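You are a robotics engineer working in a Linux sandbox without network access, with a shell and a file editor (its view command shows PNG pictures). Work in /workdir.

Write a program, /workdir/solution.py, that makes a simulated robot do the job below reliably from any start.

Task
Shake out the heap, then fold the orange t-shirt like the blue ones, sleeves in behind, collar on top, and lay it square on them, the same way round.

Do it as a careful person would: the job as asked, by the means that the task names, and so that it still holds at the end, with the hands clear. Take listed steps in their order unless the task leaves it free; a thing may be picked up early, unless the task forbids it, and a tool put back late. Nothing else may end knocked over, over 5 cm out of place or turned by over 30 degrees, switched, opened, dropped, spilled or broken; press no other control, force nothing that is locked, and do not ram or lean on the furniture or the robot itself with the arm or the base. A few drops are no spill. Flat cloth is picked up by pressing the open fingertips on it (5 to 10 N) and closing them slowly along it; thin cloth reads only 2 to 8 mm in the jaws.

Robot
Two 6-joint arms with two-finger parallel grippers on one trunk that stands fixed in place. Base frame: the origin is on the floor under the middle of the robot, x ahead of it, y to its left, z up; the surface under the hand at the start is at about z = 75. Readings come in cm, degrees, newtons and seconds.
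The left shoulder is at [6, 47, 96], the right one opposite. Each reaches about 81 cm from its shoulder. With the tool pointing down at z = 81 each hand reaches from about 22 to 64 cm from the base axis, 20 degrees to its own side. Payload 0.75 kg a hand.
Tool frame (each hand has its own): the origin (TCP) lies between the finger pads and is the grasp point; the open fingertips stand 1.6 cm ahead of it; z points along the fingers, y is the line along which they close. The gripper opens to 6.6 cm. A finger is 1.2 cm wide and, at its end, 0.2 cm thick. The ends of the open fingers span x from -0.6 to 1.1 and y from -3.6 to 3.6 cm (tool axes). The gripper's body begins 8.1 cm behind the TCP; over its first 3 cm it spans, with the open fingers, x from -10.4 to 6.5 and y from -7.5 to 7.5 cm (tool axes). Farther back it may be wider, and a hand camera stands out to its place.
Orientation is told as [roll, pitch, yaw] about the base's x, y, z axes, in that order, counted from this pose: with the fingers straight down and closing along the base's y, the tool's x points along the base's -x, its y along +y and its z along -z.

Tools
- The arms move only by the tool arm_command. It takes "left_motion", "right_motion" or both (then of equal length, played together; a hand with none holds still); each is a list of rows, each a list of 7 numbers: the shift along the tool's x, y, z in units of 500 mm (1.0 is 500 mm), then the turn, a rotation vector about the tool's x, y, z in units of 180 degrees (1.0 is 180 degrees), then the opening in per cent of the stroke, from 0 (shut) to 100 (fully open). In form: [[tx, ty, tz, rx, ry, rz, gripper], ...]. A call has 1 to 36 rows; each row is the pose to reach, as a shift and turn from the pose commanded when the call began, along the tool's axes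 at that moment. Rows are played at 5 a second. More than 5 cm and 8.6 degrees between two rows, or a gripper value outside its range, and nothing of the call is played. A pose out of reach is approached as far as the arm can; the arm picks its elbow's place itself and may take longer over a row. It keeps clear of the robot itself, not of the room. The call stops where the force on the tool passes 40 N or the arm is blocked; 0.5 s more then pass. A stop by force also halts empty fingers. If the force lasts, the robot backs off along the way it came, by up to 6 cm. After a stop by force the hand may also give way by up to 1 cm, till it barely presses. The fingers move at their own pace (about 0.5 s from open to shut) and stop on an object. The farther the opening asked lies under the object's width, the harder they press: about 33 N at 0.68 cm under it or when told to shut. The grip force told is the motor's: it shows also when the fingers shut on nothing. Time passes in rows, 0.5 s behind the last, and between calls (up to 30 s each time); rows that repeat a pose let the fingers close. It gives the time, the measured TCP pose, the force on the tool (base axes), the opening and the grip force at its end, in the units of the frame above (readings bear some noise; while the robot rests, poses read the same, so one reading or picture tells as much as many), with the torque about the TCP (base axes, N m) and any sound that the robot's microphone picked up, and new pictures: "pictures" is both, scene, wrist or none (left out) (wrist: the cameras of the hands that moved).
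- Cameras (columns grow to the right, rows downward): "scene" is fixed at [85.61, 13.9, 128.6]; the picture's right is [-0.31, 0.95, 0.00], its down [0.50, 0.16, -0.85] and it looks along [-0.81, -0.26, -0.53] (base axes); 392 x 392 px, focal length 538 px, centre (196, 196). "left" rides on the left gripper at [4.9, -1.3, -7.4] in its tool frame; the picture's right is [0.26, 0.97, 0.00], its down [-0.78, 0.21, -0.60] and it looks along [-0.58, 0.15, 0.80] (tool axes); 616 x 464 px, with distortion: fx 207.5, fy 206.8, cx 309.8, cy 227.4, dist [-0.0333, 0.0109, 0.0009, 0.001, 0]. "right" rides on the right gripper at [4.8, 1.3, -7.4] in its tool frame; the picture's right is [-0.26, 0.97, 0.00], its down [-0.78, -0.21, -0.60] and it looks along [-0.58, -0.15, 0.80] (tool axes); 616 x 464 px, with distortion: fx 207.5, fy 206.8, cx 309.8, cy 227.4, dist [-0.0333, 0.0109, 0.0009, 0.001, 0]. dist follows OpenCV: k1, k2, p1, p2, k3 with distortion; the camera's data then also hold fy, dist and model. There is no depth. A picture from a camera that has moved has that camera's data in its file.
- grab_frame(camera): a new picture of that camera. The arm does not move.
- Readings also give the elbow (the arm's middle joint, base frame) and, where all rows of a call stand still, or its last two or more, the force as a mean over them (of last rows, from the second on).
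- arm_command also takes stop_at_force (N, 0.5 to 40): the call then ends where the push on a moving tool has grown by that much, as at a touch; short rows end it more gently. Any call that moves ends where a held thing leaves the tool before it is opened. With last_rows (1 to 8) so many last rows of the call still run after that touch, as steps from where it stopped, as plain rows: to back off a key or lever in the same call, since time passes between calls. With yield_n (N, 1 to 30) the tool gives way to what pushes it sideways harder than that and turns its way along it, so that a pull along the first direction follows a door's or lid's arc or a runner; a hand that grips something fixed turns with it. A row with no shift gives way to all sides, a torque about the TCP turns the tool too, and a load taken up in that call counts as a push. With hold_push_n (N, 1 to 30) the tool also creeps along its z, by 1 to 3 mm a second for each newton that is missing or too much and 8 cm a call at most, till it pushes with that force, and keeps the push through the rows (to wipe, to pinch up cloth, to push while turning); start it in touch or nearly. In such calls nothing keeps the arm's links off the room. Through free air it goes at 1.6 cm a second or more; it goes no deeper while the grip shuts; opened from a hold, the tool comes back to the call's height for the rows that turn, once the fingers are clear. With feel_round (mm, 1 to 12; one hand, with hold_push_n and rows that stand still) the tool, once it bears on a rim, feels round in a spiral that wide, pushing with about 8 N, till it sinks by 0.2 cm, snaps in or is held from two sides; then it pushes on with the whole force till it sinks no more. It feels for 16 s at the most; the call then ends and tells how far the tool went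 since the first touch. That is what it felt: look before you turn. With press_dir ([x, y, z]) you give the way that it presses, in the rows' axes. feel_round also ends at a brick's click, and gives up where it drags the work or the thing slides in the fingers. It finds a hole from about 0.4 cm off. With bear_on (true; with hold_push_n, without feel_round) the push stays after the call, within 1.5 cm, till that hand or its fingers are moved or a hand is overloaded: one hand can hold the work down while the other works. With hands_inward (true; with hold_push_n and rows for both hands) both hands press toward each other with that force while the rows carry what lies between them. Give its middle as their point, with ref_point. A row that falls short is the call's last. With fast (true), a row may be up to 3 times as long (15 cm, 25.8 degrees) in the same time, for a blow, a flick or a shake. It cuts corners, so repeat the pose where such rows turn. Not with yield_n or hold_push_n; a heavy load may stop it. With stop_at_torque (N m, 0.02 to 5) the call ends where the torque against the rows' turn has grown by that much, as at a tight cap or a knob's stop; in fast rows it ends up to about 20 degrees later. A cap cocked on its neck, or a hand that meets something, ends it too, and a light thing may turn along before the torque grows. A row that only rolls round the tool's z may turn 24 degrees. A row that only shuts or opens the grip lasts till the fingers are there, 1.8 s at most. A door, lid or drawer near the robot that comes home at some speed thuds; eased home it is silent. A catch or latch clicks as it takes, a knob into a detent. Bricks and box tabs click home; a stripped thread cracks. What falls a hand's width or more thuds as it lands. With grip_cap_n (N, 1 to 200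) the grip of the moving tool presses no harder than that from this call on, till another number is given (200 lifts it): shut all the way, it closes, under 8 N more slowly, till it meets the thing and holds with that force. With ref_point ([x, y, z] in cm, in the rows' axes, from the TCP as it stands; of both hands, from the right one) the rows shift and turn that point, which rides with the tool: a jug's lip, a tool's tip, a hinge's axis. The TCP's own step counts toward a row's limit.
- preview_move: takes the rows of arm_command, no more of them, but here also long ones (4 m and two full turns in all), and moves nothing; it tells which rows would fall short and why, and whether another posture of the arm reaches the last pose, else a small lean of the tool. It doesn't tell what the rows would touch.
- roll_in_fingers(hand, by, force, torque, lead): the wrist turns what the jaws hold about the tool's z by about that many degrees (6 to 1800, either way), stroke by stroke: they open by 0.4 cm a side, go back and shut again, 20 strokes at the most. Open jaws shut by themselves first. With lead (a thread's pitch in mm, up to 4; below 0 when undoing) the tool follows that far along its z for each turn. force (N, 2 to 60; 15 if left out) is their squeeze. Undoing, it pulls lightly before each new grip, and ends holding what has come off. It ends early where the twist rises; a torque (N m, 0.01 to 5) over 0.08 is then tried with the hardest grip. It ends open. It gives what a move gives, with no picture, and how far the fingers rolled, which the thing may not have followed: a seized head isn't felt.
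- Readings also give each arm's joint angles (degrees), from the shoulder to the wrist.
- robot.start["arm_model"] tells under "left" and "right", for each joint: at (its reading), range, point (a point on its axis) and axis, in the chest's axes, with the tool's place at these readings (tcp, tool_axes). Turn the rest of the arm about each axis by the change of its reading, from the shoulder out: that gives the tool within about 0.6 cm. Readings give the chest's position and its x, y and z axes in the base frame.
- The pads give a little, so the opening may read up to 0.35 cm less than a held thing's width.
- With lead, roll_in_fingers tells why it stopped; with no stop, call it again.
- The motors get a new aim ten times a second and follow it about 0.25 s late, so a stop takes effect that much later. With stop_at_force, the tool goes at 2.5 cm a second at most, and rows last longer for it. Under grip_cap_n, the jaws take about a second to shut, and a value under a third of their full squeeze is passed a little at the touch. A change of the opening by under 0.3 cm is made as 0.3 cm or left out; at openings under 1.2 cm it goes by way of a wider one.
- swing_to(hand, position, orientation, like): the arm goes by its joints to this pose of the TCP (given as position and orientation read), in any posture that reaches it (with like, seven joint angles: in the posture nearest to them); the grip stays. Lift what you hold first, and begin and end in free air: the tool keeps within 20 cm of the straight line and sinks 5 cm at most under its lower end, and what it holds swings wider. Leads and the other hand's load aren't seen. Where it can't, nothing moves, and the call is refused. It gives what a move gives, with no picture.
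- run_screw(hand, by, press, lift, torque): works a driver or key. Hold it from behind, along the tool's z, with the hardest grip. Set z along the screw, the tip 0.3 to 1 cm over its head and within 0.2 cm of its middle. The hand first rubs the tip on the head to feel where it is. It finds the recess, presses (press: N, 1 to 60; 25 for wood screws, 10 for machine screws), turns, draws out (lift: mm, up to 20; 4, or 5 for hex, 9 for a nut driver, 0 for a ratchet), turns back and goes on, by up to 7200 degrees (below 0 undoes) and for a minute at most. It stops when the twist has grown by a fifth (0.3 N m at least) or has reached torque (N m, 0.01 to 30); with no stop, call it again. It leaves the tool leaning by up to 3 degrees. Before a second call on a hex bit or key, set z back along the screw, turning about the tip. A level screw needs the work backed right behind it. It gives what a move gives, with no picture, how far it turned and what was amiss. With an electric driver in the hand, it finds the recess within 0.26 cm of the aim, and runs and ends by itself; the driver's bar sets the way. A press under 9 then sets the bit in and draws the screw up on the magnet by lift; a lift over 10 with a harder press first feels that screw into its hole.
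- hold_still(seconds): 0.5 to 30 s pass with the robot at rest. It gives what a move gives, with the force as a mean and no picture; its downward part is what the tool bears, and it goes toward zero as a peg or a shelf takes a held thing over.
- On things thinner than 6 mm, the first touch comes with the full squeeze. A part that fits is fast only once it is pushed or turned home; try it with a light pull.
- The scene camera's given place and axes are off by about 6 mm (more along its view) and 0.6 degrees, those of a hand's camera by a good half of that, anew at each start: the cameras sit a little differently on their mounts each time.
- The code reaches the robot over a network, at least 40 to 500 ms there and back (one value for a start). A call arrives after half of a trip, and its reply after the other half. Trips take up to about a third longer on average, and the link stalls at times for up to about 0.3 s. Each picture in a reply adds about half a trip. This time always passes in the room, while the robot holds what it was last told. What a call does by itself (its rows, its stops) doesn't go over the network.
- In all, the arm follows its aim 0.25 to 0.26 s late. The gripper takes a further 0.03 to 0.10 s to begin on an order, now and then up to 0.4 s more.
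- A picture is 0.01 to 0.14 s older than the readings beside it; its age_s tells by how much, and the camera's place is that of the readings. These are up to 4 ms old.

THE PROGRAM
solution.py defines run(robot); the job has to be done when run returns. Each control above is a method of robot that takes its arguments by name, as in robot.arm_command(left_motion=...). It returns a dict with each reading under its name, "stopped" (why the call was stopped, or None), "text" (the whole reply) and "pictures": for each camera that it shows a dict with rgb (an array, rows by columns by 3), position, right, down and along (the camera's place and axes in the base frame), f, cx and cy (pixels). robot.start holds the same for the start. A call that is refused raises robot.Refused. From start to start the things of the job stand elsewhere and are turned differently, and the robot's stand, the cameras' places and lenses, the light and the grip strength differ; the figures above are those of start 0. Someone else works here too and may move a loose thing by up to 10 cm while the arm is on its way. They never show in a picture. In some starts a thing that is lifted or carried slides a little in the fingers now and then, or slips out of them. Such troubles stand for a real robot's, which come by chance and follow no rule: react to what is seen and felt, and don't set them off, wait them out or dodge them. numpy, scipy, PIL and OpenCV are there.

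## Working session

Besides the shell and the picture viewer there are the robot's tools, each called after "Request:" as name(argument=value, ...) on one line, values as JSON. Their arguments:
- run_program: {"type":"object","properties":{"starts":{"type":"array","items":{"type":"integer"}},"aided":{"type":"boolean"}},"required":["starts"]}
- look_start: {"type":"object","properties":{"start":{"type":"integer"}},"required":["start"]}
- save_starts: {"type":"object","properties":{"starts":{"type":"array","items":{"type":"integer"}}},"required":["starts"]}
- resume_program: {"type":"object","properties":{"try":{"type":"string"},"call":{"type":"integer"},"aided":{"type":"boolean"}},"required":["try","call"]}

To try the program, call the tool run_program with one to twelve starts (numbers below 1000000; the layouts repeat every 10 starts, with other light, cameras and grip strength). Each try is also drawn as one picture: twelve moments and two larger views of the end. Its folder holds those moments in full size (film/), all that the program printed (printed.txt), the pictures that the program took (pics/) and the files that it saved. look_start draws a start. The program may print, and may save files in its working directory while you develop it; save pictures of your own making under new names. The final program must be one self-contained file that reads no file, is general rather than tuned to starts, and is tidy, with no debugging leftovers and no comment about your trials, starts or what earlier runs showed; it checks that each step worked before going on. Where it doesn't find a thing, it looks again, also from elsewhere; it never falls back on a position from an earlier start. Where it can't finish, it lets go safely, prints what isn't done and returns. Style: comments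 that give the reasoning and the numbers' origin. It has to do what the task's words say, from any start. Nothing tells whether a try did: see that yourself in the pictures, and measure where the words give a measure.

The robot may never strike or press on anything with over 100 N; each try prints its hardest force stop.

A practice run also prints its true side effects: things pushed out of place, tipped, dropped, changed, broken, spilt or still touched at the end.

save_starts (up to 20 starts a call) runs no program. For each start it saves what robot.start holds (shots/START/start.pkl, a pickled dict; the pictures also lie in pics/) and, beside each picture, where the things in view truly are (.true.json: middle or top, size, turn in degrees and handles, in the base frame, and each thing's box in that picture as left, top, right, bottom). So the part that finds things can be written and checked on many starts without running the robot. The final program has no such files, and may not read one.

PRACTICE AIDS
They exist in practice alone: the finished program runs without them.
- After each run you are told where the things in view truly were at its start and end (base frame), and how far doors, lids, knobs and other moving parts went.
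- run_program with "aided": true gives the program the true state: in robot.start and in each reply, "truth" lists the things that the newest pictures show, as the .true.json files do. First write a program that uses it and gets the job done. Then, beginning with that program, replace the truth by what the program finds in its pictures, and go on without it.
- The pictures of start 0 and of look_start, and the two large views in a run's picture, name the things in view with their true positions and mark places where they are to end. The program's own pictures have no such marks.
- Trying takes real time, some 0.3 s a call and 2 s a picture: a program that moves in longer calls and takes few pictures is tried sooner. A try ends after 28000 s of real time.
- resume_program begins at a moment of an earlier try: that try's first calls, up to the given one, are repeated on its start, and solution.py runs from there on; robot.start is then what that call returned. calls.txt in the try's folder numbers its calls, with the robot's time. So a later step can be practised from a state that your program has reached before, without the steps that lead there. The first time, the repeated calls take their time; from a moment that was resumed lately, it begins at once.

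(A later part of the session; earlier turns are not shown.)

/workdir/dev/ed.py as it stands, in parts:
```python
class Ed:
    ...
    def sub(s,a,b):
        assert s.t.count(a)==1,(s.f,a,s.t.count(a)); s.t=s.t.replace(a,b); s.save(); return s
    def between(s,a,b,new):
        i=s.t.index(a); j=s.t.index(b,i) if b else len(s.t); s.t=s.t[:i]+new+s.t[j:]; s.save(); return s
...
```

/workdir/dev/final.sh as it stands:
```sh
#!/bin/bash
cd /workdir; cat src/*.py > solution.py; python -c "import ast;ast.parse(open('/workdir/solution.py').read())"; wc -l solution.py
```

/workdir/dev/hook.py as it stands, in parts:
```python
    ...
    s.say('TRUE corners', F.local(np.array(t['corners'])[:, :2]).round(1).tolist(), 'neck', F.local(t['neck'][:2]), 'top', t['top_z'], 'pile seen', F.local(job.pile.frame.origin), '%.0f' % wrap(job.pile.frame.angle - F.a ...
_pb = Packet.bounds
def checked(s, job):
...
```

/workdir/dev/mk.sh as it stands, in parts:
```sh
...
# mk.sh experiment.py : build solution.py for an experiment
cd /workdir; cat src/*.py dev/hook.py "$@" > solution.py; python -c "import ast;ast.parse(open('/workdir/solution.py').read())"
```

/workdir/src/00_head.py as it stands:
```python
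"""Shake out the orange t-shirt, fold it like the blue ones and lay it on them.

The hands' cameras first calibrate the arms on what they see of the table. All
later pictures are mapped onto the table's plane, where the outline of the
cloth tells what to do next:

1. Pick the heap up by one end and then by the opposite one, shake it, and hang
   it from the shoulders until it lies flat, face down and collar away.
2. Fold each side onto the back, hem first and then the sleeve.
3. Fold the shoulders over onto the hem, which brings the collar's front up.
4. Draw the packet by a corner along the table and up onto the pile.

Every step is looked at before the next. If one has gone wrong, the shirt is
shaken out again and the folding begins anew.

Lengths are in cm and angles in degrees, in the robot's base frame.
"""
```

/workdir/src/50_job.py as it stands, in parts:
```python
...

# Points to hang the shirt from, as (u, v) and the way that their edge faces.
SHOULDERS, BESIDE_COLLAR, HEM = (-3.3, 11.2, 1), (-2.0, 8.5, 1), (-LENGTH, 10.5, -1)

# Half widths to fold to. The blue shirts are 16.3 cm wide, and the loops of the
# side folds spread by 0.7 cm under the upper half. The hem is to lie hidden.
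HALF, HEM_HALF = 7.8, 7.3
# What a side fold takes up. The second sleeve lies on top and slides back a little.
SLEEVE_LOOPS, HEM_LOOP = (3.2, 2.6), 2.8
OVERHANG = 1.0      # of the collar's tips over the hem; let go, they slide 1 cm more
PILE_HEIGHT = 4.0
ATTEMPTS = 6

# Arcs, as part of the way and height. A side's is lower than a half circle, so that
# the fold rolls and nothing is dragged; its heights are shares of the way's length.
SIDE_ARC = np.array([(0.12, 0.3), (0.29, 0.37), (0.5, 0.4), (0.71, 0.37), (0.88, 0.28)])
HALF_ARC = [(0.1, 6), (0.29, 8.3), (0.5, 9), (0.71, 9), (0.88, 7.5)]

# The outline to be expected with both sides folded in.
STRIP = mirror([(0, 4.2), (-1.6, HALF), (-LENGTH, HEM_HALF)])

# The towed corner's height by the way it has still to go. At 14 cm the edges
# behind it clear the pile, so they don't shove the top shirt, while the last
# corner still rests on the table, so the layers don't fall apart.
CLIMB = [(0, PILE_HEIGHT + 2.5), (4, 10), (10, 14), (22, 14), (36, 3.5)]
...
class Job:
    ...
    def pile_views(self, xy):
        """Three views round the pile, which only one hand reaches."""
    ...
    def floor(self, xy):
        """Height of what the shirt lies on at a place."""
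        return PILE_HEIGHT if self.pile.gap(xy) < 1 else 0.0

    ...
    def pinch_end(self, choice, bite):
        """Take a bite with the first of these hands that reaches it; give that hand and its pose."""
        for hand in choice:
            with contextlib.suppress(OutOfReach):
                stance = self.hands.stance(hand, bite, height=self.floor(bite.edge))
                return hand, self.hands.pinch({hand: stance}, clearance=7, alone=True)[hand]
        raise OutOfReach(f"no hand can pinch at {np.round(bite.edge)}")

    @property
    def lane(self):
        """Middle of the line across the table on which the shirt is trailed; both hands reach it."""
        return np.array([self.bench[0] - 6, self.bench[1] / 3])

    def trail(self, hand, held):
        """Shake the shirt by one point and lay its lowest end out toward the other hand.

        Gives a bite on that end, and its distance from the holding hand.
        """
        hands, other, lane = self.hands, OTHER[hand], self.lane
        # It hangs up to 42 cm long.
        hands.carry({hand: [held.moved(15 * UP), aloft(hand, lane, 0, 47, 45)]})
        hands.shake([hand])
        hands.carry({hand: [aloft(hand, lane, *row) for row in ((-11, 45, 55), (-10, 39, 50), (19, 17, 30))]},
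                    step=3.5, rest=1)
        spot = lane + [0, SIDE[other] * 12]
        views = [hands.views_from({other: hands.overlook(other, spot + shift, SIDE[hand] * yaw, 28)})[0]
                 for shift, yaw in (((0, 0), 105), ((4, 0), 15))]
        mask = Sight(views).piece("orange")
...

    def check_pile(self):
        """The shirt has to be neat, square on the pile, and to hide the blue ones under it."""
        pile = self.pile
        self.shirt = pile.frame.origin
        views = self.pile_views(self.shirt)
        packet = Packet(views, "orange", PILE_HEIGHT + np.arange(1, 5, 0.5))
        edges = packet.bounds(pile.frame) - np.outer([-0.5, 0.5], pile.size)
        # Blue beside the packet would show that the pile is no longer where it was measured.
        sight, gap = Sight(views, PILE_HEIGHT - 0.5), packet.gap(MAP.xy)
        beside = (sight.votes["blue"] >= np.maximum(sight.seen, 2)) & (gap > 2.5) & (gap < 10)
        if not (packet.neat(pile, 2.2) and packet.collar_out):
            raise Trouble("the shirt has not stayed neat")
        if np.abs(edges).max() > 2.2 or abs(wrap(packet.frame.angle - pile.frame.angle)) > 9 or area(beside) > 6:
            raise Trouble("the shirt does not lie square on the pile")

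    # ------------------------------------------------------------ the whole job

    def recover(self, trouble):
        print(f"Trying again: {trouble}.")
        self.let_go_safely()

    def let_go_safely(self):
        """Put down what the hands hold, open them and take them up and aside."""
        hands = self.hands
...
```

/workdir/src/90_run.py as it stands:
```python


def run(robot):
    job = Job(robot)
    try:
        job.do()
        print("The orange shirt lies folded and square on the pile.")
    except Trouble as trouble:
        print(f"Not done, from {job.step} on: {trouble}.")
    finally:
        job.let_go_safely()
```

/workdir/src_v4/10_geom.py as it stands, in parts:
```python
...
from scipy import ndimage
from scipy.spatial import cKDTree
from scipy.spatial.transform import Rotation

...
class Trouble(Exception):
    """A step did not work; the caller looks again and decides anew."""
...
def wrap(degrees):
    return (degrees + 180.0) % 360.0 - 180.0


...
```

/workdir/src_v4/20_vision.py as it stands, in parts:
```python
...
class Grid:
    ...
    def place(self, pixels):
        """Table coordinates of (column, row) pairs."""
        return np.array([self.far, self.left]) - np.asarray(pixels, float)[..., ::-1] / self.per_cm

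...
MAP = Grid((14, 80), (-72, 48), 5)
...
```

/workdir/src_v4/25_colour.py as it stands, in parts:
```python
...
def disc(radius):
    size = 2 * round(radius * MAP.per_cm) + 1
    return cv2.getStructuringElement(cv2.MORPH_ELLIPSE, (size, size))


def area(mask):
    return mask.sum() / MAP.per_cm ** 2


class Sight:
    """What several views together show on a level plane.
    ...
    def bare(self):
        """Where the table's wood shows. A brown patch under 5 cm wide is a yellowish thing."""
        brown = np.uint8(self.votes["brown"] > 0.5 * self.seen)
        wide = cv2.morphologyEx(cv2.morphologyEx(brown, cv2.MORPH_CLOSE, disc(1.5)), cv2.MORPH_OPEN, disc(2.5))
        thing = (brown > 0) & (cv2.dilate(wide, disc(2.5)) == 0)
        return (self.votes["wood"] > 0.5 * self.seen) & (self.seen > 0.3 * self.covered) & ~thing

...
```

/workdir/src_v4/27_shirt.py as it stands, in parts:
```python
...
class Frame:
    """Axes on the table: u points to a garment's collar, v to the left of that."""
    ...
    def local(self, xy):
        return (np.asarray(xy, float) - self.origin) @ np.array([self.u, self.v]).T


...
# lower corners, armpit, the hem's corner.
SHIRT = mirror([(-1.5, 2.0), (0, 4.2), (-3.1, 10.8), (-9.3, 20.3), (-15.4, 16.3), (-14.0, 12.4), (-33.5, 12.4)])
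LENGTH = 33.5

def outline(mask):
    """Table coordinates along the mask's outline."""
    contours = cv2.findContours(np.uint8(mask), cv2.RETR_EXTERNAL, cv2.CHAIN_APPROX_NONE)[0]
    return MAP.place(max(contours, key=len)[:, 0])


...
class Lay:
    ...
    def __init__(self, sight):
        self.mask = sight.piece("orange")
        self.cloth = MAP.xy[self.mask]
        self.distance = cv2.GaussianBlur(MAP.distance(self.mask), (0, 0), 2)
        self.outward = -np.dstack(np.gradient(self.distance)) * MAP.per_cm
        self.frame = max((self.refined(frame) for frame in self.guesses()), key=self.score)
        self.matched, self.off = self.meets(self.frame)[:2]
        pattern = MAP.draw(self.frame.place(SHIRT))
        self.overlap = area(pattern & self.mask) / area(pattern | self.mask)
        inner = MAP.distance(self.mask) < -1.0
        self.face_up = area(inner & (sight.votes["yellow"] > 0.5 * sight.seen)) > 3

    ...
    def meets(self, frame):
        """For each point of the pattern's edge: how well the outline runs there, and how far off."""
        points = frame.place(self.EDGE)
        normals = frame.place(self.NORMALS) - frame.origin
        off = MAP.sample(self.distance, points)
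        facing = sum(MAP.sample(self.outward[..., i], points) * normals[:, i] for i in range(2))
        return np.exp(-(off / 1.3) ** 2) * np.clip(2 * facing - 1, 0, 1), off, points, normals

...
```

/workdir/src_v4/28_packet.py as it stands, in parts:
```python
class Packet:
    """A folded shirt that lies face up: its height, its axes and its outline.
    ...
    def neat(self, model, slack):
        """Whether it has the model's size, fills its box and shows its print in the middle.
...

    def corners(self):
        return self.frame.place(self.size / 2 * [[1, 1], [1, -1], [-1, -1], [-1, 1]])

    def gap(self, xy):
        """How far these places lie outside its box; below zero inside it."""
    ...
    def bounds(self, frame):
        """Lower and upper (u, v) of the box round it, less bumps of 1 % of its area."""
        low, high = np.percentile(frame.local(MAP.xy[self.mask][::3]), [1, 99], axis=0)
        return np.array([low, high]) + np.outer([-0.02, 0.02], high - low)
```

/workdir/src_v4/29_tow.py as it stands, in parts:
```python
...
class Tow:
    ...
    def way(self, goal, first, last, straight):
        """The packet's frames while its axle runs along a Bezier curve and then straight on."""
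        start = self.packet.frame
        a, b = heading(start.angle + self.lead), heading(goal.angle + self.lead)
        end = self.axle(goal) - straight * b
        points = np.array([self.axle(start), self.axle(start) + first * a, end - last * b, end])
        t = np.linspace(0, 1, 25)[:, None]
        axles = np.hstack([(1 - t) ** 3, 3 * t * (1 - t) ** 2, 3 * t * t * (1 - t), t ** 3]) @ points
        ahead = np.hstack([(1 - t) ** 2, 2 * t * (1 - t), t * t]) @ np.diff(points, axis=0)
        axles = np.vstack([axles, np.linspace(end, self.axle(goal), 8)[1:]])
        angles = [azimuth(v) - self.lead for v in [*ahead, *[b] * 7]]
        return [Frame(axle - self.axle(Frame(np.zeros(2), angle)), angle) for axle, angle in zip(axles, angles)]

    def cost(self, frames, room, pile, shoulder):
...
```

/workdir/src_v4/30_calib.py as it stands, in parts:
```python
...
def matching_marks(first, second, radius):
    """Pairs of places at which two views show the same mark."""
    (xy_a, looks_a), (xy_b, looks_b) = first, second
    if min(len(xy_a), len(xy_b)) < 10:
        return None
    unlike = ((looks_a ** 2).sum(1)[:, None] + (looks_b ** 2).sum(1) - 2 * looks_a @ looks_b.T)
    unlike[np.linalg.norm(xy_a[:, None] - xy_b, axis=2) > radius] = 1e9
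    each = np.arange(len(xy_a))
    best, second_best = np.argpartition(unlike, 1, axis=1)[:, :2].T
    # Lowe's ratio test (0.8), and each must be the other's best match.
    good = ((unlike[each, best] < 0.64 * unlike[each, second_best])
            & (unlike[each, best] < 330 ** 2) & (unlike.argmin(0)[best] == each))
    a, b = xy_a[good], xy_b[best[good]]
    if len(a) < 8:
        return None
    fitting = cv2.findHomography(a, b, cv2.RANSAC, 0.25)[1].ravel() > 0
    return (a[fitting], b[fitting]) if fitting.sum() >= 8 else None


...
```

View /workdir/pics/a.png

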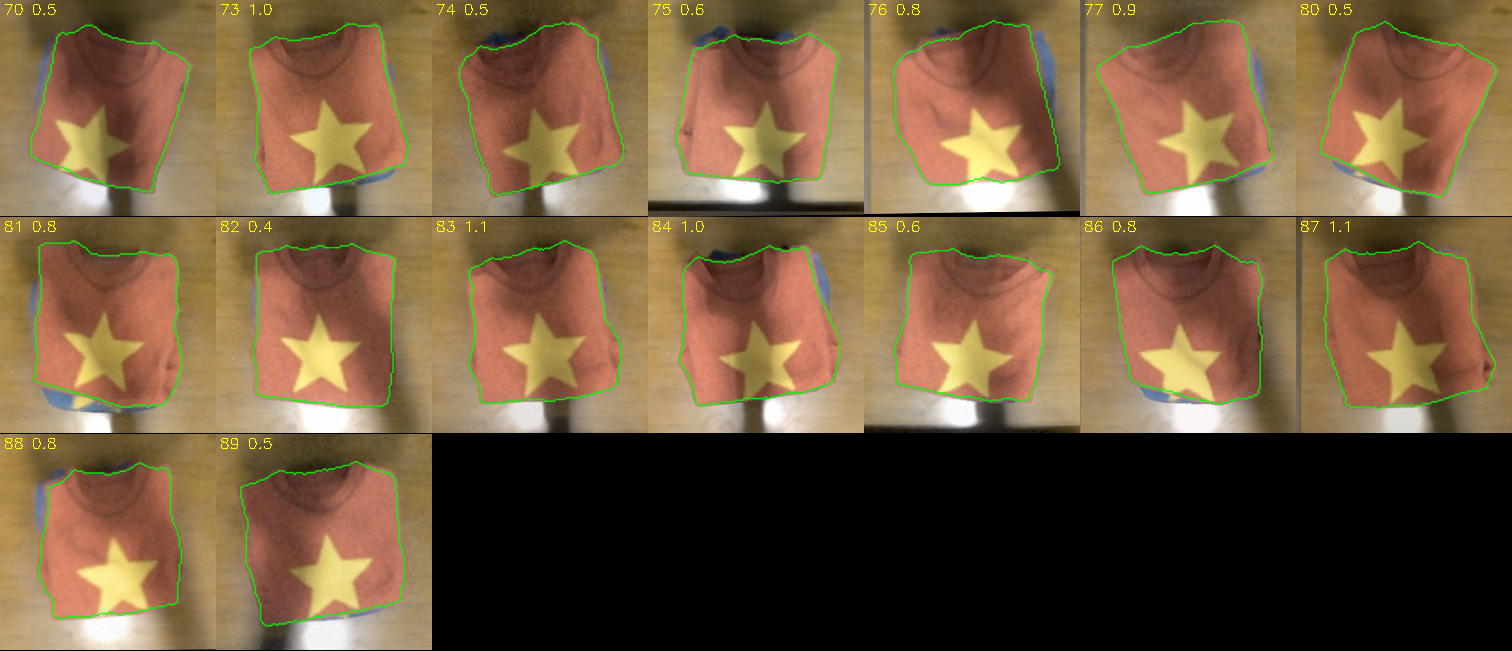

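```bash
cd /workdir; cp -r src src_v5; cat dev/ed.py; cat > /tmp/e.py <<'E'
exec(open('/workdir/dev/ed.py').read())
Ed('src/28_packet.py').sub('''    def corners(self):
        return self.frame.place(self.size / 2 * [[1, 1], [1, -1], [-1, -1], [-1, 1]])

''','''    @property
    def sticks_out(self):
        """How far anything stands out beyond the line of either side or of the fold."""
        points, worst = self.frame.local(outline(self.mask)), 0.0
        for axis, sign in ((1, 1), (1, -1), (0, -1)):
            out = sign * points[:, axis] - self.size[axis] / 2
            # The side's line is taken without the rounded corners.
            side = (out > -3) & (np.abs(points[:, 1 - axis]) < self.size[1 - axis] / 2 - 2)
            worst = max(worst, out.max() - np.median(out[side]) if side.any() else np.inf)
        return worst

''')
Ed('src/30_calib.py').sub('''    fitting = cv2.findHomography(a, b, cv2.RANSAC, 0.25)[1].ravel() > 0
    return (a[fitting], b[fitting]) if fitting.sum() >= 8 else None
''','''    homography, fitting = cv2.findHomography(a, b, cv2.RANSAC, 0.25)
    if homography is None or fitting.sum() < 8:
        return None
    return a[fitting.ravel() > 0], b[fitting.ravel() > 0]
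''')
e=Ed('src/50_job.py')
e.between('# Points to hang the shirt from','# The outline to be expected','''# Points to hang the shirt from, as (u, v) and the way that their edge faces.
SHOULDERS, BESIDE_COLLAR, HEM = (-3.3, 11.2, 1), (-2.0, 8.5, 1), (-LENGTH, 10.5, -1)

# Half widths to fold to. The blue shirts are 16.3 cm wide, and the loops of the
# side folds spread by 0.7 cm under the upper half. The hem is to lie hidden.
HALF, HEM_HALF = 7.8, 7.3
# What a side fold takes up: the cloth in the fingers and in the fold's loop. The
# second sleeve lies on top of the first and slides back a little.
SLEEVE_LOOPS, HEM_LOOP = (3.2, 2.6), 2.8
# The collar's tips are laid this far beyond the hem. They spring out 2 cm more when let
# go, which hides the hem and makes the packet as long as the blue ones (17.8 cm).
OVERHANG = 1.0
PILE_HEIGHT = 4.0       # two shirts of 2 cm
ATTEMPTS = 6

# Arcs, as part of the way and height. A side's is lower than a half circle, so that
# the fold rolls and nothing is dragged; its heights are shares of the way's length.
SIDE_ARC = np.array([(0.12, 0.3), (0.29, 0.37), (0.5, 0.4), (0.71, 0.37), (0.88, 0.28)])
# The shoulders' arc is in cm: high enough not to drag the strip along the table, and low
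# enough that the upper half never hangs upright, when the top sleeve would fall out.
HALF_ARC = [(0.1, 6), (0.29, 8.3), (0.5, 9), (0.71, 9), (0.88, 7.5)]

''')
E
python /tmp/e.py; sed -n 1,42p src/50_job.py
```

```text
class Ed:
    def __init__(s,f): s.f='/workdir/'+f; s.t=open(s.f).read()
    def sub(s,a,b):
        assert s.t.count(a)==1,(s.f,a,s.t.count(a)); s.t=s.t.replace(a,b); s.save(); return s
    def between(s,a,b,new):
        i=s.t.index(a); j=s.t.index(b,i) if b else len(s.t); s.t=s.t[:i]+new+s.t[j:]; s.save(); return s
    def save(s): open(s.f,'w').write(s.t)


# ---------------------------------------------------------------- the job

# Right-hand poses (x, y, z, yaw, lean, toward) that work every joint and
# together see the whole table.
LOOKOUTS = [(30, -20, 108, 0, 0, 0), (40, -15, 100, 45, 10, 45), (36, -18, 100, 90, 30, 90),
            (45, -20, 100, 185, 10, 45), (38, -40, 100, 0, 0, 0), (30, -25, 112, 30, 15, 30)]


# Points to hang the shirt from, as (u, v) and the way that their edge faces.
SHOULDERS, BESIDE_COLLAR, HEM = (-3.3, 11.2, 1), (-2.0, 8.5, 1), (-LENGTH, 10.5, -1)

# Half widths to fold to. The blue shirts are 16.3 cm wide, and the loops of the
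# side folds spread by 0.7 cm under the upper half. The hem is to lie hidden.
HALF, HEM_HALF = 7.8, 7.3
# What a side fold takes up: the cloth in the fingers and in the fold's loop. The
# second sleeve lies on top of the first and slides back a little.
SLEEVE_LOOPS, HEM_LOOP = (3.2, 2.6), 2.8
# The collar's tips are laid this far beyond the hem. They spring out 2 cm more when let
# go, which hides the hem and makes the packet as long as the blue ones (17.8 cm).
OVERHANG = 1.0
PILE_HEIGHT = 4.0       # two shirts of 2 cm
ATTEMPTS = 6

# Arcs, as part of the way and height. A side's is lower than a half circle, so that
# the fold rolls and nothing is dragged; its heights are shares of the way's length.
SIDE_ARC = np.array([(0.12, 0.3), (0.29, 0.37), (0.5, 0.4), (0.71, 0.37), (0.88, 0.28)])
# The shoulders' arc is in cm: high enough not to drag the strip along the table, and low
# enough that the upper half never hangs upright, when the top sleeve would fall out.
HALF_ARC = [(0.1, 6), (0.29, 8.3), (0.5, 9), (0.71, 9), (0.88, 7.5)]

# The outline to be expected with both sides folded in.
STRIP = mirror([(0, 4.2), (-1.6, HALF), (-LENGTH, HEM_HALF)])

# The towed corner's height by the way it has still to go. At 14 cm the edges
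# behind it clear the pile, so they don't shove the top shirt, while the last
# corner still rests on the table, so the layers don't fall apart.
CLIMB = [(0, PILE_HEIGHT + 2.5), (4, 10), (10, 14), (22, 14), (36, 3.5)]


def bluntness(mask, points, radius):
```

```bash
cd /workdir; cat > /tmp/e.py <<'E'
exec(open('/workdir/dev/ed.py').read())
e=Ed('src/50_job.py')
e.sub('''        return PILE_HEIGHT if self.pile.gap(xy) < 1 else 0.0''','''        return PILE_HEIGHT if self.pile and self.pile.gap(xy) < 1 else 0.0''')
e.between('    def check_pile(self):','    # ------------------------------------------------------------ the whole job','''    def check_pile(self):
        """The shirt has to be neat, square on the pile, and to hide the blue ones under it.

        The task allows 2.5 cm in size and edges and 1.5 cm of sticking out; the
        limits here leave a margin for the error of measuring.
        """
        pile = self.pile
        self.shirt = pile.frame.origin
        views = self.pile_views(self.shirt)
        packet = Packet(views, "orange", PILE_HEIGHT + np.arange(1, 5, 0.5))
        if not (packet.neat(pile, 2.0) and packet.collar_out and packet.sticks_out < 1.25):
            raise Trouble("the shirt has not stayed neat")
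        edges = np.abs(packet.bounds(pile.frame) - np.outer([-0.5, 0.5], pile.size)).max()
        askew = abs(wrap(packet.frame.angle - pile.frame.angle))
        # Blue beside the packet would show that the pile is no longer where it was measured.
        sight, gap = Sight(views, PILE_HEIGHT - 0.5), packet.gap(MAP.xy)
        beside = (sight.votes["blue"] >= np.maximum(sight.seen, 2)) & (gap > 2.5) & (gap < 10)
        if edges > 2.0 or askew > 8 or area(beside) > 6:
            raise Trouble("the shirt does not lie square on the pile")
        print(f"The orange shirt lies folded on the pile: {packet.size[0]:.1f} by {packet.size[1]:.1f} cm, "
              f"within {edges:.1f} cm and {askew:.0f} degrees of the blue one's edges.")

''')
Ed('src/90_run.py').sub('''        print("The orange shirt lies folded and square on the pile.")
''','')
Ed('dev/hook.py').sub('''_pb = Packet.bounds''','''Packet.corners = lambda self: self.frame.place(self.size / 2 * [[1, 1], [1, -1], [-1, -1], [-1, 1]])''')
E
python /tmp/e.py; grep -h "edges\|TRUE" runs/053*/log.txt | cut -d' ' -f3- | cut -c1-190; awk 'length>110 {print FILENAME": "FNR": "length}' src/*.py; python -m pyflakes --version 2>&1 | head -1
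```

```text
edges [-0.2 -1.   0.6 -0.5] turn -6
TRUE corners [[9.8, 3.4], [-6.6, 7.8], [-8.7, -6.4], [6.7, -9.8]] neck [ 8.6 -0.9] top 83.0 pile seen [0.5 0. ] -2
edges [ 0.8 -1.3  1.7 -0.4] turn -9
TRUE corners [[11.3, 5.3], [-4.1, 8.0], [-7.2, -7.9], [8.7, -9.8]] neck [ 9.6 -2.7] top 82.8 pile seen [0.  0.5] -2
edges [ 0.3 -0.9  2.  -0.8] turn -6
TRUE corners [[10.2, 6.1], [-5.0, 7.5], [-8.1, -7.2], [8.4, -8.8]] neck [ 9.4 -1.7] top 82.8 pile seen [-0.1  0.4] -0
edges [-0.9 -0.1  0.4 -0.3] turn -5
TRUE corners [[7.3, -8.7], [8.0, 7.4], [-7.7, 7.5], [-9.1, -7.5]] neck [ 8.9 -0.2] top 82.7 pile seen [ 0.2 -0.2] 1
edges [-0.2 -0.1 -0.  -0.2] turn 1
TRUE corners [[7.7, -6.5], [7.4, 6.8], [-8.0, 7.9], [-7.5, -7.6]] neck [8.3 0. ] top 82.9 pile seen [-0.4  0.2] -2
edges [-0.8 -0.4 -0.7  0.8] turn 5
TRUE corners [[7.4, -5.7], [5.6, 7.9], [-9.2, 7.7], [-7.8, -7.6]] neck [6.7 2.6] top 82.5 pile seen [-0.4 -0.5] -2
edges [-0.1 -0.3 -0.6 -0.3] turn -1
TRUE corners [[7.2, 7.2], [-7.5, 7.6], [-8.4, -7.4], [6.5, -8.7]] neck [ 7.4 -1.8] top 82.6 pile seen [-0.9 -0.1] -2
edges [-0.2  0.4  0.4  0.6] turn 0
TRUE corners [[6.7, -7.3], [7.5, 8.2], [-5.9, 7.2], [-8.3, -6.8]] neck [8.2 0.7] top 83.2 pile seen [-0.  -0.4] -1
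edges [-0.1 -1.1  0.7  0.2] turn -10
TRUE corners [[6.2, -9.0], [9.0, 5.7], [-6.3, 8.4], [-8.6, -7.0]] neck [ 7.9 -1.7] top 82.7 pile seen [-0.3 -0.3] -1
edges [-1.2 -0.7 -0.3  0.8] turn 6
TRUE corners [[6.2, -6.5], [6.8, 8.0], [-8.8, 7.6], [-7.5, -9.2]] neck [7.6 1.7] top 82.5 pile seen [-0.3 -0.5] -2
edges [-0.9 -0.1 -1.  -0.1] turn -1
TRUE corners [[6.5, -7.8], [6.3, 6.1], [-8.9, 7.2], [-8.8, -7.1]] neck [ 6.8 -0.8] top 82.8 pile seen [ 0.6 -0. ] -1
edges [-0.1 -1.3 -0.1  0.4] turn 1
TRUE corners [[5.8, -9.3], [7.1, 7.7], [-8.3, 7.6], [-8.2, -8.0]] neck [ 7.7 -1.1] top 82.4 pile seen [ 0.1 -0.3] -1
src/25_colour.py: 93: 111
src/27_shirt.py: 35: 112
src/29_tow.py: 40: 112
python3.13: No module named pyflakes
```

```bash
cd /workdir; cat > /tmp/e.py <<'E'
exec(open('/workdir/dev/ed.py').read())
Ed('src/25_colour.py').sub('''        wide = cv2.morphologyEx(cv2.morphologyEx(brown, cv2.MORPH_CLOSE, disc(1.5)), cv2.MORPH_OPEN, disc(2.5))
''','''        closed = cv2.morphologyEx(brown, cv2.MORPH_CLOSE, disc(1.5))
        wide = cv2.morphologyEx(closed, cv2.MORPH_OPEN, disc(2.5))
''')
Ed('src/27_shirt.py').sub('''(-9.3, 20.3), (-15.4, 16.3), (-14.0, 12.4), (-33.5, 12.4)])''','''(-9.3, 20.3), (-15.4, 16.3),
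                (-14.0, 12.4), (-33.5, 12.4)])''')
Ed('src/29_tow.py').sub('''        return [Frame(axle - self.axle(Frame(np.zeros(2), angle)), angle) for axle, angle in zip(axles, angles)]''','''        return [Frame(axle - self.axle(Frame(np.zeros(2), angle)), angle)
                for axle, angle in zip(axles, angles)]''')
Ed('src/50_job.py').sub('''(30, -25, 112, 30, 15, 30)]


''','''(30, -25, 112, 30, 15, 30)]

''')
E
python /tmp/e.py; dev/final.sh; cat > dev/unused.py <<'E'
import ast,re,collections,builtins
src=open('/workdir/solution.py').read(); T=ast.parse(src)
used=collections.Counter()
for n in ast.walk(T):
    if isinstance(n,ast.Name) and isinstance(n.ctx,ast.Load): used[n.id]+=1
    if isinstance(n,ast.Attribute) and isinstance(n.ctx,ast.Load): used[n.attr]+=1
for n in ast.walk(T):
    if isinstance(n,(ast.FunctionDef,ast.ClassDef)) and not used[n.name] and not n.name.startswith('__'): print('unused def',n.name)
    if isinstance(n,ast.Attribute) and isinstance(n.ctx,ast.Store) and not used[n.attr]: print('unused attr',n.attr)
    if isinstance(n,ast.FunctionDef):
        st={m.id for m in ast.walk(n) if isinstance(m,ast.Name) and isinstance(m.ctx,ast.Store)}|{a.arg for a in n.args.args}
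        ld={m.id for m in ast.walk(n) if isinstance(m,ast.Name) and isinstance(m.ctx,ast.Load)}
        for x in st-ld-{'_','self'}: print('unused local',n.name,x)
for n in T.body:
    if isinstance(n,ast.Assign):
        for m in ast.walk(n):
            if isinstance(m,ast.Name) and isinstance(m.ctx,ast.Store) and not used[m.id]: print('unused const',m.id)
    if isinstance(n,(ast.Import,ast.ImportFrom)):
        for a in n.names:
            if not used[a.asname or a.name]: print('unused import',a.name)
E
python dev/unused.py; python -c "import solution"; rm -rf __pycache__
```

```text
1690 solution.py
unused def run
unused attr matched
unused import cKDTree
```

```bash
cd /workdir; cat > /tmp/e.py <<'E'
exec(open('/workdir/dev/ed.py').read())
Ed('src/00_head.py').sub('from scipy.spatial import cKDTree\n','')
Ed('src/27_shirt.py').sub('self.matched, self.off = self.meets(self.frame)[:2]','self.off = self.meets(self.frame)[1]')
E
python /tmp/e.py; dev/final.sh; python dev/unused.py; python -B -c "import solution"
```

```text
1690 solution.py
unused def run
unused attr matched
unused import cKDTree
Traceback (most recent call last):
  File "/tmp/e.py", line 2, in <module>
    Ed('src/00_head.py').sub('from scipy.spatial import cKDTree\n','')
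    ~~~~~~~~~~~~~~~~~~~~~~~~^^^^^^^^^^^^^^^^^^^^^^^^^^^^^^^^^^^^^^^^^^
  File "<string>", line 4, in sub
AssertionError: ('/workdir/src/00_head.py', 'from scipy.spatial import cKDTree\n', 0)
```

Request:
run_program(starts=[90,91,92,93,94,95,96,97,98,99], aided=false)

```text
start 90: the program ran to its end; ended at 292 s after 174 calls; force stops 0; side effects: none; picture: runs/054_start90/film.png
truly, at the start (base frame, cm): orange t-shirt middle [41.2, -8.8, 77.1], its own corners (two of the hem, then the upper outer ends) [[38.5, -18.5, 75.2], [42.6, -15.2, 77.1], [52.8, -12.7, 75.3], [34.2, -1.7, 75.1]], the middle of its top edge [50.3, -8.3, 75.8], 27% lying open; folded blue t-shirt middle [42.1, -44.4, 78.0], turned -102.0 degrees; folded blue t-shirt middle [41.6, -46.0, 76.0], turned -105.0 degrees
truly, at the end (base frame, cm): orange t-shirt middle [41.7, -44.5, 80.3], its own corners (two of the hem, then the upper outer ends) [[48.1, -42.1, 79.9], [45.2, -47.4, 79.8], [46.5, -42.2, 79.8], [41.8, -48.5, 80.3]], the middle of its top edge [50.2, -46.9, 79.2], 28% lying open; folded blue t-shirt middle [42.0, -44.4, 78.0], turned -103.0 degrees; folded blue t-shirt middle [41.6, -46.0, 76.0], turned -105.0 degrees; screwdriver middle [59.2, 26.3, 75.8], turned -70.0 degrees
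truly, parts that move: charger switch slides from 0 (shut) to 14 (open) mm: 0 at the start, 0 to 0 on the way, 0 at the end; test button slides from 0 (shut) to 3 (open) mm: -0 at the start, -0 to -0 on the way, -0 at the end; green box lid turns from 0 (shut) to 115 (open) degrees: -0 at the start, -0 to -0 on the way, -0 at the end; front charger spring slides from 0 (shut) to 3 (open) mm: -0 at the start, -0 to -0 on the way, -0 at the end; back charger spring slides from 0 (shut) to 3 (open) mm: -0 at the start, -0 to -0 on the way, -0 at the end
The orange shirt lies folded on the pile: 17.0 by 16.2 cm, within 0.6 cm and 1 degrees of the blue one's edges.

start 91: the program ran to its end; ended at 964 s after 546 calls; force stops 0; side effects: none; picture: runs/054_start91/film.png
truly, at the start (base frame, cm): orange t-shirt middle [41.1, -3.7, 77.1], its own corners (two of the hem, then the upper outer ends) [[35.8, -12.2, 75.2], [40.7, -10.2, 77.1], [51.2, -10.7, 75.3], [36.5, 5.1, 75.1]], the middle of its top edge [50.1, -5.7, 75.8], 27% lying open; test button middle [65.0, 12.0, 77.0], slid to -0.0 (shut 0.0, open 0.3); folded blue t-shirt middle [42.7, -41.8, 78.0], turned -88.0 degrees; screwdriver middle [59.2, 26.3, 75.8], turned -70.0 degrees; folded blue t-shirt middle [42.5, -42.6, 76.0], turned -91.0 degrees; battery tester middle [69.0, 12.0, 76.5], turned -90.0 degrees
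truly, at the end (base frame, cm): orange t-shirt middle [42.3, -41.3, 80.3], its own corners (two of the hem, then the upper outer ends) [[46.8, -40.1, 79.5], [46.5, -43.6, 79.8], [46.6, -39.7, 80.1], [44.4, -44.6, 80.5]], the middle of its top edge [50.8, -41.1, 79.2], 29% lying open; folded blue t-shirt middle [42.7, -41.8, 78.0], turned -88.0 degrees; folded blue t-shirt middle [42.5, -42.6, 76.0], turned -91.0 degrees; screwdriver middle [59.2, 26.3, 75.8], turned -70.0 degrees; duster middle [59.0, 48.0, 75.3], its own corners [[50.4, 54.5, 75.1], [50.4, 53.9, 75.3], [50.8, 54.0, 75.4], [51.2, 54.3, 75.6]], 27% lying open
truly, parts that move: test button slides from 0 (shut) to 3 (open) mm: -0 at the start, -0 to -0 on the way, -0 at the end; charger switch slides from 0 (shut) to 14 (open) mm: 0 at the start, 0 to 0 on the way, 0 at the end; green box lid turns from 0 (shut) to 115 (open) degrees: -0 at the start, -0 to -0 on the way, -0 at the end; front charger spring slides from 0 (shut) to 3 (open) mm: -0 at the start, -0 to -0 on the way, -0 at the end; back charger spring slides from 0 (shut) to 3 (open) mm: -0 at the start, -0 to -0 on the way, -0 at the end
Trying again: the shirt does not lie square on the pile.
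Trying again: a move was stopped (stopped in row 11 (right hand): the held thing left the tool; the commanded pose is now the measured one).
The orange shirt lies folded on the pile: 16.8 by 16.9 cm, within 1.2 cm and 6 degrees of the blue one's edges.

start 92: the program ran to its end; ended at 362 s after 174 calls; force stops 0; side effects: none; picture: runs/054_start92/film.png
truly, at the start (base frame, cm): orange t-shirt middle [39.3, 1.2, 77.1], its own corners (two of the hem, then the upper outer ends) [[36.9, -8.6, 75.2], [40.9, -5.2, 77.1], [51.1, -2.4, 75.3], [32.1, 8.1, 75.1]], the middle of its top edge [48.4, 2.0, 75.8], 27% lying open; folded blue t-shirt middle [42.5, -31.9, 78.0], turned -89.0 degrees; folded blue t-shirt middle [42.2, -32.8, 76.0], turned -91.0 degrees; test button middle [65.0, 22.0, 77.0], slid to -0.0 (shut 0.0, open 0.3); screwdriver middle [59.2, 36.3, 75.8], turned -70.0 degrees
truly, at the end (base frame, cm): orange t-shirt middle [42.2, -31.5, 80.2], its own corners (two of the hem, then the upper outer ends) [[43.9, -31.8, 79.8], [45.8, -36.6, 79.9], [46.7, -29.6, 80.0], [44.5, -34.5, 80.3]], the middle of its top edge [51.5, -32.1, 79.1], 31% lying open; folded blue t-shirt middle [42.5, -31.9, 78.0], turned -89.0 degrees; folded blue t-shirt middle [42.2, -32.8, 76.0], turned -91.0 degrees; screwdriver middle [59.2, 36.3, 75.8], turned -70.0 degrees
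truly, parts that move: test button slides from 0 (shut) to 3 (open) mm: -0 at the start, -0 to -0 on the way, -0 at the end; tester spring slides from 0 (shut) to 3 (open) mm: -0 at the start, -0 to -0 on the way, -0 at the end; green box lid turns from 0 (shut) to 115 (open) degrees: -0 at the start, -0 to -0 on the way, -0 at the end
The orange shirt lies folded on the pile: 17.2 by 18.2 cm, within 1.3 cm and 6 degrees of the blue one's edges.

start 93: the program ran to its end; ended at 380 s after 175 calls; force stops 0; side effects: none; picture: runs/054_start93/film.png
truly, at the start (base frame, cm): orange t-shirt middle [33.4, -1.8, 77.1], its own corners (two of the hem, then the upper outer ends) [[28.3, -10.4, 75.2], [33.1, -8.3, 77.1], [43.6, -8.6, 75.3], [28.6, 6.9, 75.1]], the middle of its top edge [42.4, -3.7, 75.8], 27% lying open; test button middle [55.0, 12.0, 77.0], slid to -0.0 (shut 0.0, open 0.3); folded blue t-shirt middle [32.2, -45.7, 78.0], turned -82.0 degrees; folded blue t-shirt middle [32.2, -46.1, 76.0], turned -85.0 degrees; screwdriver middle [49.2, 26.3, 75.8], turned -70.0 degrees; battery tester middle [59.0, 12.0, 76.5], turned -90.0 degrees
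truly, at the end (base frame, cm): orange t-shirt middle [31.8, -45.6, 80.5], its own corners (two of the hem, then the upper outer ends) [[36.9, -43.1, 80.5], [37.8, -45.8, 80.0], [35.5, -42.3, 80.3], [33.9, -48.5, 81.0]], the middle of its top edge [40.2, -44.1, 80.2], 27% lying open; folded blue t-shirt middle [32.2, -45.7, 78.0], turned -82.0 degrees; screwdriver middle [49.2, 26.3, 75.8], turned -70.0 degrees; duster middle [49.0, 48.0, 75.3], its own corners [[40.4, 54.5, 75.1], [40.4, 53.9, 75.3], [40.8, 54.0, 75.4], [41.2, 54.3, 75.6]], 27% lying open
truly, parts that move: test button slides from 0 (shut) to 3 (open) mm: -0 at the start, -0 to -0 on the way, -0 at the end; charger switch slides from 0 (shut) to 14 (open) mm: 0 at the start, 0 to 0 on the way, 0 at the end; green box lid turns from 0 (shut) to 115 (open) degrees: -0 at the start, -0 to -0 on the way, -0 at the end; tester needle turns from 0 (shut) to 85 (open) degrees: 0 at the start, 0 to 0 on the way, 0 at the end; tester spring slides from 0 (shut) to 3 (open) mm: -0 at the start, -0 to -0 on the way, -0 at the end
The orange shirt lies folded on the pile: 16.7 by 15.6 cm, within 0.4 cm and 4 degrees of the blue one's edges.

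start 94: the program ran to its end; ended at 363 s after 175 calls; force stops 0; side effects: none; picture: runs/054_start94/film.png
truly, at the start (base frame, cm): orange t-shirt middle [37.1, -12.4, 77.1], its own corners (two of the hem, then the upper outer ends) [[28.7, -17.7, 75.2], [33.9, -18.1, 77.1], [43.2, -23.1, 75.3], [36.8, -2.4, 75.1]], the middle of its top edge [44.3, -18.1, 75.8], 27% lying open; folded blue t-shirt middle [37.6, -47.3, 78.0], turned -85.0 degrees; folded blue t-shirt middle [37.6, -48.0, 76.0], turned -88.0 degrees; test button middle [60.0, 7.0, 77.0], slid to -0.0 (shut 0.0, open 0.3); screwdriver middle [54.2, 21.3, 75.8], turned -70.0 degrees; battery tester middle [64.0, 7.0, 76.5], turned -90.0 degrees; artificial plant middle [58.3, -66.6, 78.1], turned -129.0 degrees
truly, at the end (base frame, cm): orange t-shirt middle [36.5, -47.4, 80.4], its own corners (two of the hem, then the upper outer ends) [[41.0, -45.3, 79.8], [40.5, -49.7, 79.7], [40.1, -43.5, 80.2], [39.0, -51.2, 80.3]], the middle of its top edge [45.3, -46.1, 79.2], 28% lying open; folded blue t-shirt middle [37.6, -47.3, 78.0], turned -85.0 degrees; folded blue t-shirt middle [37.6, -48.0, 76.0], turned -88.0 degrees; duster middle [54.0, 43.0, 75.3], its own corners [[45.4, 49.5, 75.1], [45.4, 48.9, 75.3], [45.8, 49.0, 75.4], [46.2, 49.4, 75.6]], 27% lying open; screwdriver middle [54.2, 21.3, 75.8], turned -70.0 degrees
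truly, parts that move: test button slides from 0 (shut) to 3 (open) mm: -0 at the start, -0 to -0 on the way, -0 at the end; charger switch slides from 0 (shut) to 14 (open) mm: 0 at the start, 0 to 0 on the way, 0 at the end; green box lid turns from 0 (shut) to 115 (open) degrees: -0 at the start, -0 to -0 on the way, -0 at the end; tester spring slides from 0 (shut) to 3 (open) mm: -0 at the start, -0 to -0 on the way, -0 at the end; tester needle turns from 0 (shut) to 85 (open) degrees: 0 at the start, 0 to 0 on the way, 0 at the end; front charger spring slides from 0 (shut) to 3 (open) mm: -0 at the start, -0 to -0 on the way, -0 at the end; back charger spring slides from 0 (shut) to 3 (open) mm: -0 at the start, -0 to -0 on the way, -0 at the end
The orange shirt lies folded on the pile: 17.4 by 15.8 cm, within 0.6 cm and 1 degrees of the blue one's edges.

start 95: the program ran to its end; ended at 367 s after 175 calls; force stops 0; side effects: none; picture: runs/054_start95/film.png
truly, at the start (base frame, cm): orange t-shirt middle [30.0, -9.9, 77.1], its own corners (two of the hem, then the upper outer ends) [[25.6, -18.9, 75.2], [30.3, -16.4, 77.1], [40.8, -15.8, 75.3], [24.5, -1.6, 75.1]], the middle of its top edge [39.1, -11.0, 75.8], 26% lying open; test button middle [55.0, 12.0, 77.0], slid to -0.0 (shut 0.0, open 0.3); battery tester middle [59.0, 12.0, 76.5], turned -90.0 degrees; screwdriver middle [49.2, 26.3, 75.8], turned -70.0 degrees; folded blue t-shirt middle [31.0, -44.5, 78.0], turned -94.0 degrees; folded blue t-shirt middle [30.7, -45.8, 76.0], turned -97.0 degrees
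truly, at the end (base frame, cm): orange t-shirt middle [30.4, -45.0, 80.4], its own corners (two of the hem, then the upper outer ends) [[33.7, -45.1, 79.8], [31.9, -48.7, 79.9], [33.2, -47.0, 79.4], [32.9, -47.1, 80.9]], the middle of its top edge [40.1, -46.2, 78.9], 30% lying open; folded blue t-shirt middle [31.0, -44.5, 78.0], turned -94.0 degrees; folded blue t-shirt middle [30.7, -45.8, 76.0], turned -97.0 degrees; screwdriver middle [49.2, 26.3, 75.8], turned -70.0 degrees; duster middle [49.0, 48.0, 75.3], its own corners [[40.4, 54.5, 75.1], [40.4, 53.9, 75.3], [40.8, 54.0, 75.4], [41.2, 54.3, 75.6]], 27% lying open
truly, parts that move: test button slides from 0 (shut) to 3 (open) mm: -0 at the start, -0 to -0 on the way, -0 at the end; green box lid turns from 0 (shut) to 115 (open) degrees: -0 at the start, -0 to -0 on the way, -0 at the end; charger switch slides from 0 (shut) to 14 (open) mm: 0 at the start, 0 to 0 on the way, 0 at the end; tester needle turns from 0 (shut) to 85 (open) degrees: 0 at the start, 0 to 0 on the way, 0 at the end; tester spring slides from 0 (shut) to 3 (open) mm: -0 at the start, -0 to -0 on the way, -0 at the end
The orange shirt lies folded on the pile: 17.3 by 16.5 cm, within 1.1 cm and 2 degrees of the blue one's edges.

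start 96: the program ran to its end; ended at 307 s after 174 calls; force stops 0; side effects: none; picture: runs/054_start96/film.png
truly, at the start (base frame, cm): orange t-shirt middle [47.7, 0.0, 77.1], its own corners (two of the hem, then the upper outer ends) [[38.9, -4.8, 75.2], [44.2, -5.5, 77.1], [53.1, -11.0, 75.3], [48.0, 10.0, 75.1]], the middle of its top edge [54.6, -6.1, 75.8], 27% lying open; screwdriver middle [59.2, 36.3, 75.8], turned -70.0 degrees; test button middle [65.0, 22.0, 77.0], slid to -0.0 (shut 0.0, open 0.3); battery tester middle [69.0, 22.0, 76.5], turned -90.0 degrees; folded blue t-shirt middle [41.9, -31.6, 78.0], turned -86.0 degrees; folded blue t-shirt middle [41.8, -32.4, 76.0], turned -89.0 degrees; duster middle [59.0, 58.0, 75.3], its own corners [[50.4, 64.5, 75.1], [50.4, 63.9, 75.3], [50.8, 64.0, 75.4], [51.2, 64.3, 75.6]], 27% lying open
truly, at the end (base frame, cm): orange t-shirt middle [41.9, -32.2, 80.6], its own corners (two of the hem, then the upper outer ends) [[47.2, -30.2, 79.9], [44.9, -33.6, 79.8], [47.8, -31.3, 80.5], [45.7, -35.9, 81.1]], the middle of its top edge [51.0, -32.1, 81.6], 27% lying open; folded blue t-shirt middle [41.9, -31.6, 78.0], turned -86.0 degrees; folded blue t-shirt middle [41.8, -32.4, 76.0], turned -89.0 degrees; screwdriver middle [59.2, 36.3, 75.8], turned -70.0 degrees
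truly, parts that move: test button slides from 0 (shut) to 3 (open) mm: -0 at the start, -0 to -0 on the way, -0 at the end; tester spring slides from 0 (shut) to 3 (open) mm: -0 at the start, -0 to -0 on the way, -0 at the end; green box lid turns from 0 (shut) to 115 (open) degrees: -0 at the start, -0 to -0 on the way, -0 at the end
The orange shirt lies folded on the pile: 16.9 by 15.0 cm, within 1.0 cm and 5 degrees of the blue one's edges.

start 97: the program ran to its end; ended at 303 s after 175 calls; force stops 0; side effects: none; picture: runs/054_start97/film.png
truly, at the start (base frame, cm): orange t-shirt middle [36.0, -2.5, 77.1], its own corners (two of the hem, then the upper outer ends) [[29.5, -10.1, 75.2], [34.6, -8.8, 77.1], [44.9, -10.9, 75.3], [32.7, 6.9, 75.1]], the middle of its top edge [44.5, -5.8, 75.8], 26% lying open; test button middle [55.0, 12.0, 77.0], slid to -0.0 (shut 0.0, open 0.3); folded blue t-shirt middle [37.8, -41.3, 78.0], turned -79.0 degrees; folded blue t-shirt middle [37.8, -41.6, 76.0], turned -82.0 degrees; screwdriver middle [49.2, 26.3, 75.8], turned -70.0 degrees; battery tester middle [59.0, 12.0, 76.5], turned -90.0 degrees; charger switch middle [65.0, 29.4, 77.9], slid to 0.0 (shut 0.0, open 1.4)
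truly, at the end (base frame, cm): orange t-shirt middle [35.9, -41.0, 80.3], its own corners (two of the hem, then the upper outer ends) [[40.5, -37.3, 79.9], [39.4, -41.9, 79.7], [36.2, -42.5, 79.5], [38.8, -42.2, 81.0]], the middle of its top edge [44.4, -39.0, 79.2], 29% lying open; folded blue t-shirt middle [37.8, -41.3, 78.0], turned -79.0 degrees; folded blue t-shirt middle [37.8, -41.6, 76.0], turned -82.0 degrees; screwdriver middle [49.2, 26.3, 75.8], turned -70.0 degrees; duster middle [49.0, 48.0, 75.3], its own corners [[40.4, 54.5, 75.1], [40.4, 53.9, 75.3], [40.8, 54.0, 75.4], [41.2, 54.3, 75.6]], 27% lying open
truly, parts that move: test button slides from 0 (shut) to 3 (open) mm: -0 at the start, -0 to -0 on the way, -0 at the end; charger switch slides from 0 (shut) to 14 (open) mm: 0 at the start, 0 to 0 on the way, 0 at the end; green box lid turns from 0 (shut) to 115 (open) degrees: -0 at the start, -0 to -0 on the way, -0 at the end; tester needle turns from 0 (shut) to 85 (open) degrees: 0 at the start, 0 to 0 on the way, 0 at the end; tester spring slides from 0 (shut) to 3 (open) mm: -0 at the start, -0 to -0 on the way, -0 at the end
The orange shirt lies folded on the pile: 16.9 by 17.2 cm, within 1.4 cm and 6 degrees of the blue one's edges.

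start 98: the program ran to its end; ended at 1192 s after 681 calls; force stops 0; side effects: none; picture: runs/054_start98/film.png
truly, at the start (base frame, cm): orange t-shirt middle [49.6, 5.9, 77.1], its own corners (two of the hem, then the upper outer ends) [[43.7, -2.2, 75.2], [48.7, -0.6, 77.1], [59.2, -1.8, 75.3], [45.6, 15.0, 75.1]], the middle of its top edge [58.4, 3.2, 75.8], 26% lying open; folded blue t-shirt middle [42.2, -33.2, 78.0], turned -83.0 degrees; folded blue t-shirt middle [42.2, -33.7, 76.0], turned -86.0 degrees; test button middle [65.0, 22.0, 77.0], slid to -0.0 (shut 0.0, open 0.3); screwdriver middle [59.2, 36.3, 75.8], turned -70.0 degrees; battery tester middle [69.0, 22.0, 76.5], turned -90.0 degrees
truly, at the end (base frame, cm): orange t-shirt middle [42.4, -33.2, 80.7], its own corners (two of the hem, then the upper outer ends) [[43.6, -33.9, 81.6], [44.4, -35.0, 80.7], [46.1, -29.8, 80.9], [45.7, -36.2, 80.8]], the middle of its top edge [51.6, -32.7, 79.3], 27% lying open; folded blue t-shirt middle [42.2, -33.5, 78.0], turned -80.0 degrees; folded blue t-shirt middle [42.2, -33.8, 76.0], turned -84.0 degrees; screwdriver middle [59.2, 36.3, 75.8], turned -70.0 degrees
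truly, parts that move: test button slides from 0 (shut) to 3 (open) mm: -0 at the start, -0 to -0 on the way, -0 at the end; tester spring slides from 0 (shut) to 3 (open) mm: -0 at the start, -0 to -0 on the way, -0 at the end; green box lid turns from 0 (shut) to 115 (open) degrees: -0 at the start, -0 to -0 on the way, -0 at the end
Trying again: the shirt does not lie square on the pile.
Trying again: the shirt has not stayed neat.
The orange shirt lies folded on the pile: 17.0 by 14.5 cm, within 1.6 cm and 7 degrees of the blue one's edges.

start 99: the program ran to its end; ended at 289 s after 174 calls; force stops 0; side effects: none; picture: runs/054_start99/film.png
truly, at the start (base frame, cm): orange t-shirt middle [36.6, -18.4, 77.1], its own corners (two of the hem, then the upper outer ends) [[29.4, -25.4, 75.2], [34.6, -24.7, 77.1], [44.7, -27.7, 75.3], [34.2, -8.8, 75.1]], the middle of its top edge [44.7, -22.6, 75.8], 27% lying open; folded blue t-shirt middle [32.3, -52.3, 78.0], turned -81.0 degrees; folded blue t-shirt middle [32.3, -52.7, 76.0], turned -84.0 degrees; test button middle [55.0, 2.0, 77.0], slid to -0.0 (shut 0.0, open 0.3); screwdriver middle [49.2, 16.3, 75.8], turned -70.0 degrees; battery tester middle [59.0, 2.0, 76.5], turned -90.0 degrees
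truly, at the end (base frame, cm): orange t-shirt middle [32.1, -53.2, 80.3], its own corners (two of the hem, then the upper outer ends) [[35.0, -53.2, 79.8], [35.5, -54.0, 79.9], [35.8, -49.0, 80.1], [34.6, -55.8, 80.4]], the middle of its top edge [40.7, -52.5, 79.3], 27% lying open; folded blue t-shirt middle [32.3, -52.3, 78.0], turned -81.0 degrees; duster middle [49.0, 38.0, 75.3], its own corners [[40.4, 44.5, 75.1], [40.4, 43.9, 75.3], [40.8, 44.0, 75.4], [41.2, 44.3, 75.6]], 27% lying open; screwdriver middle [49.2, 16.3, 75.8], turned -70.0 degrees
truly, parts that move: test button slides from 0 (shut) to 3 (open) mm: -0 at the start, -0 to -0 on the way, -0 at the end; green box lid turns from 0 (shut) to 115 (open) degrees: -0 at the start, -0 to -0 on the way, -0 at the end; charger switch slides from 0 (shut) to 14 (open) mm: 0 at the start, 0 to 0 on the way, 0 at the end; front charger spring slides from 0 (shut) to 3 (open) mm: -0 at the start, -0 to -0 on the way, -0 at the end; back charger spring slides from 0 (shut) to 3 (open) mm: -0 at the start, -0 to -0 on the way, -0 at the end; tester needle turns from 0 (shut) to 85 (open) degrees: 0 at the start, 0 to 0 on the way, 0 at the end; tester spring slides from 0 (shut) to 3 (open) mm: -0 at the start, -0 to -0 on the way, -0 at the end
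The orange shirt lies folded on the pile: 16.7 by 16.5 cm, within 0.9 cm and 2 degrees of the blue one's edges.
```

```bash
cd /workdir; grep -n cKDTree src/*; ls runs/054_start91 runs/054_start91/film; ls runs/054_start91/pics | tail -8; python -c "
from PIL import Image; print(Image.open('runs/054_start91/film.png').size)"
```

```text
src/10_geom.py:8:from scipy.spatial import cKDTree
runs/054_start91:
calls.txt
film
film.png
pics
printed.txt
solution.py

runs/054_start91/film:
00_0s.png
01_42s.png
02_82s.png
03_120s.png
04_173s.png
05_238s.png
06_302s.png
07_419s.png
08_582s.png
09_725s.png
10_850s.png
11_964s.png
584_right.json
584_right.png
596_right.json
596_right.png
598_right.json
598_right.png
600_right.json
600_right.png
(1280, 1000)
```

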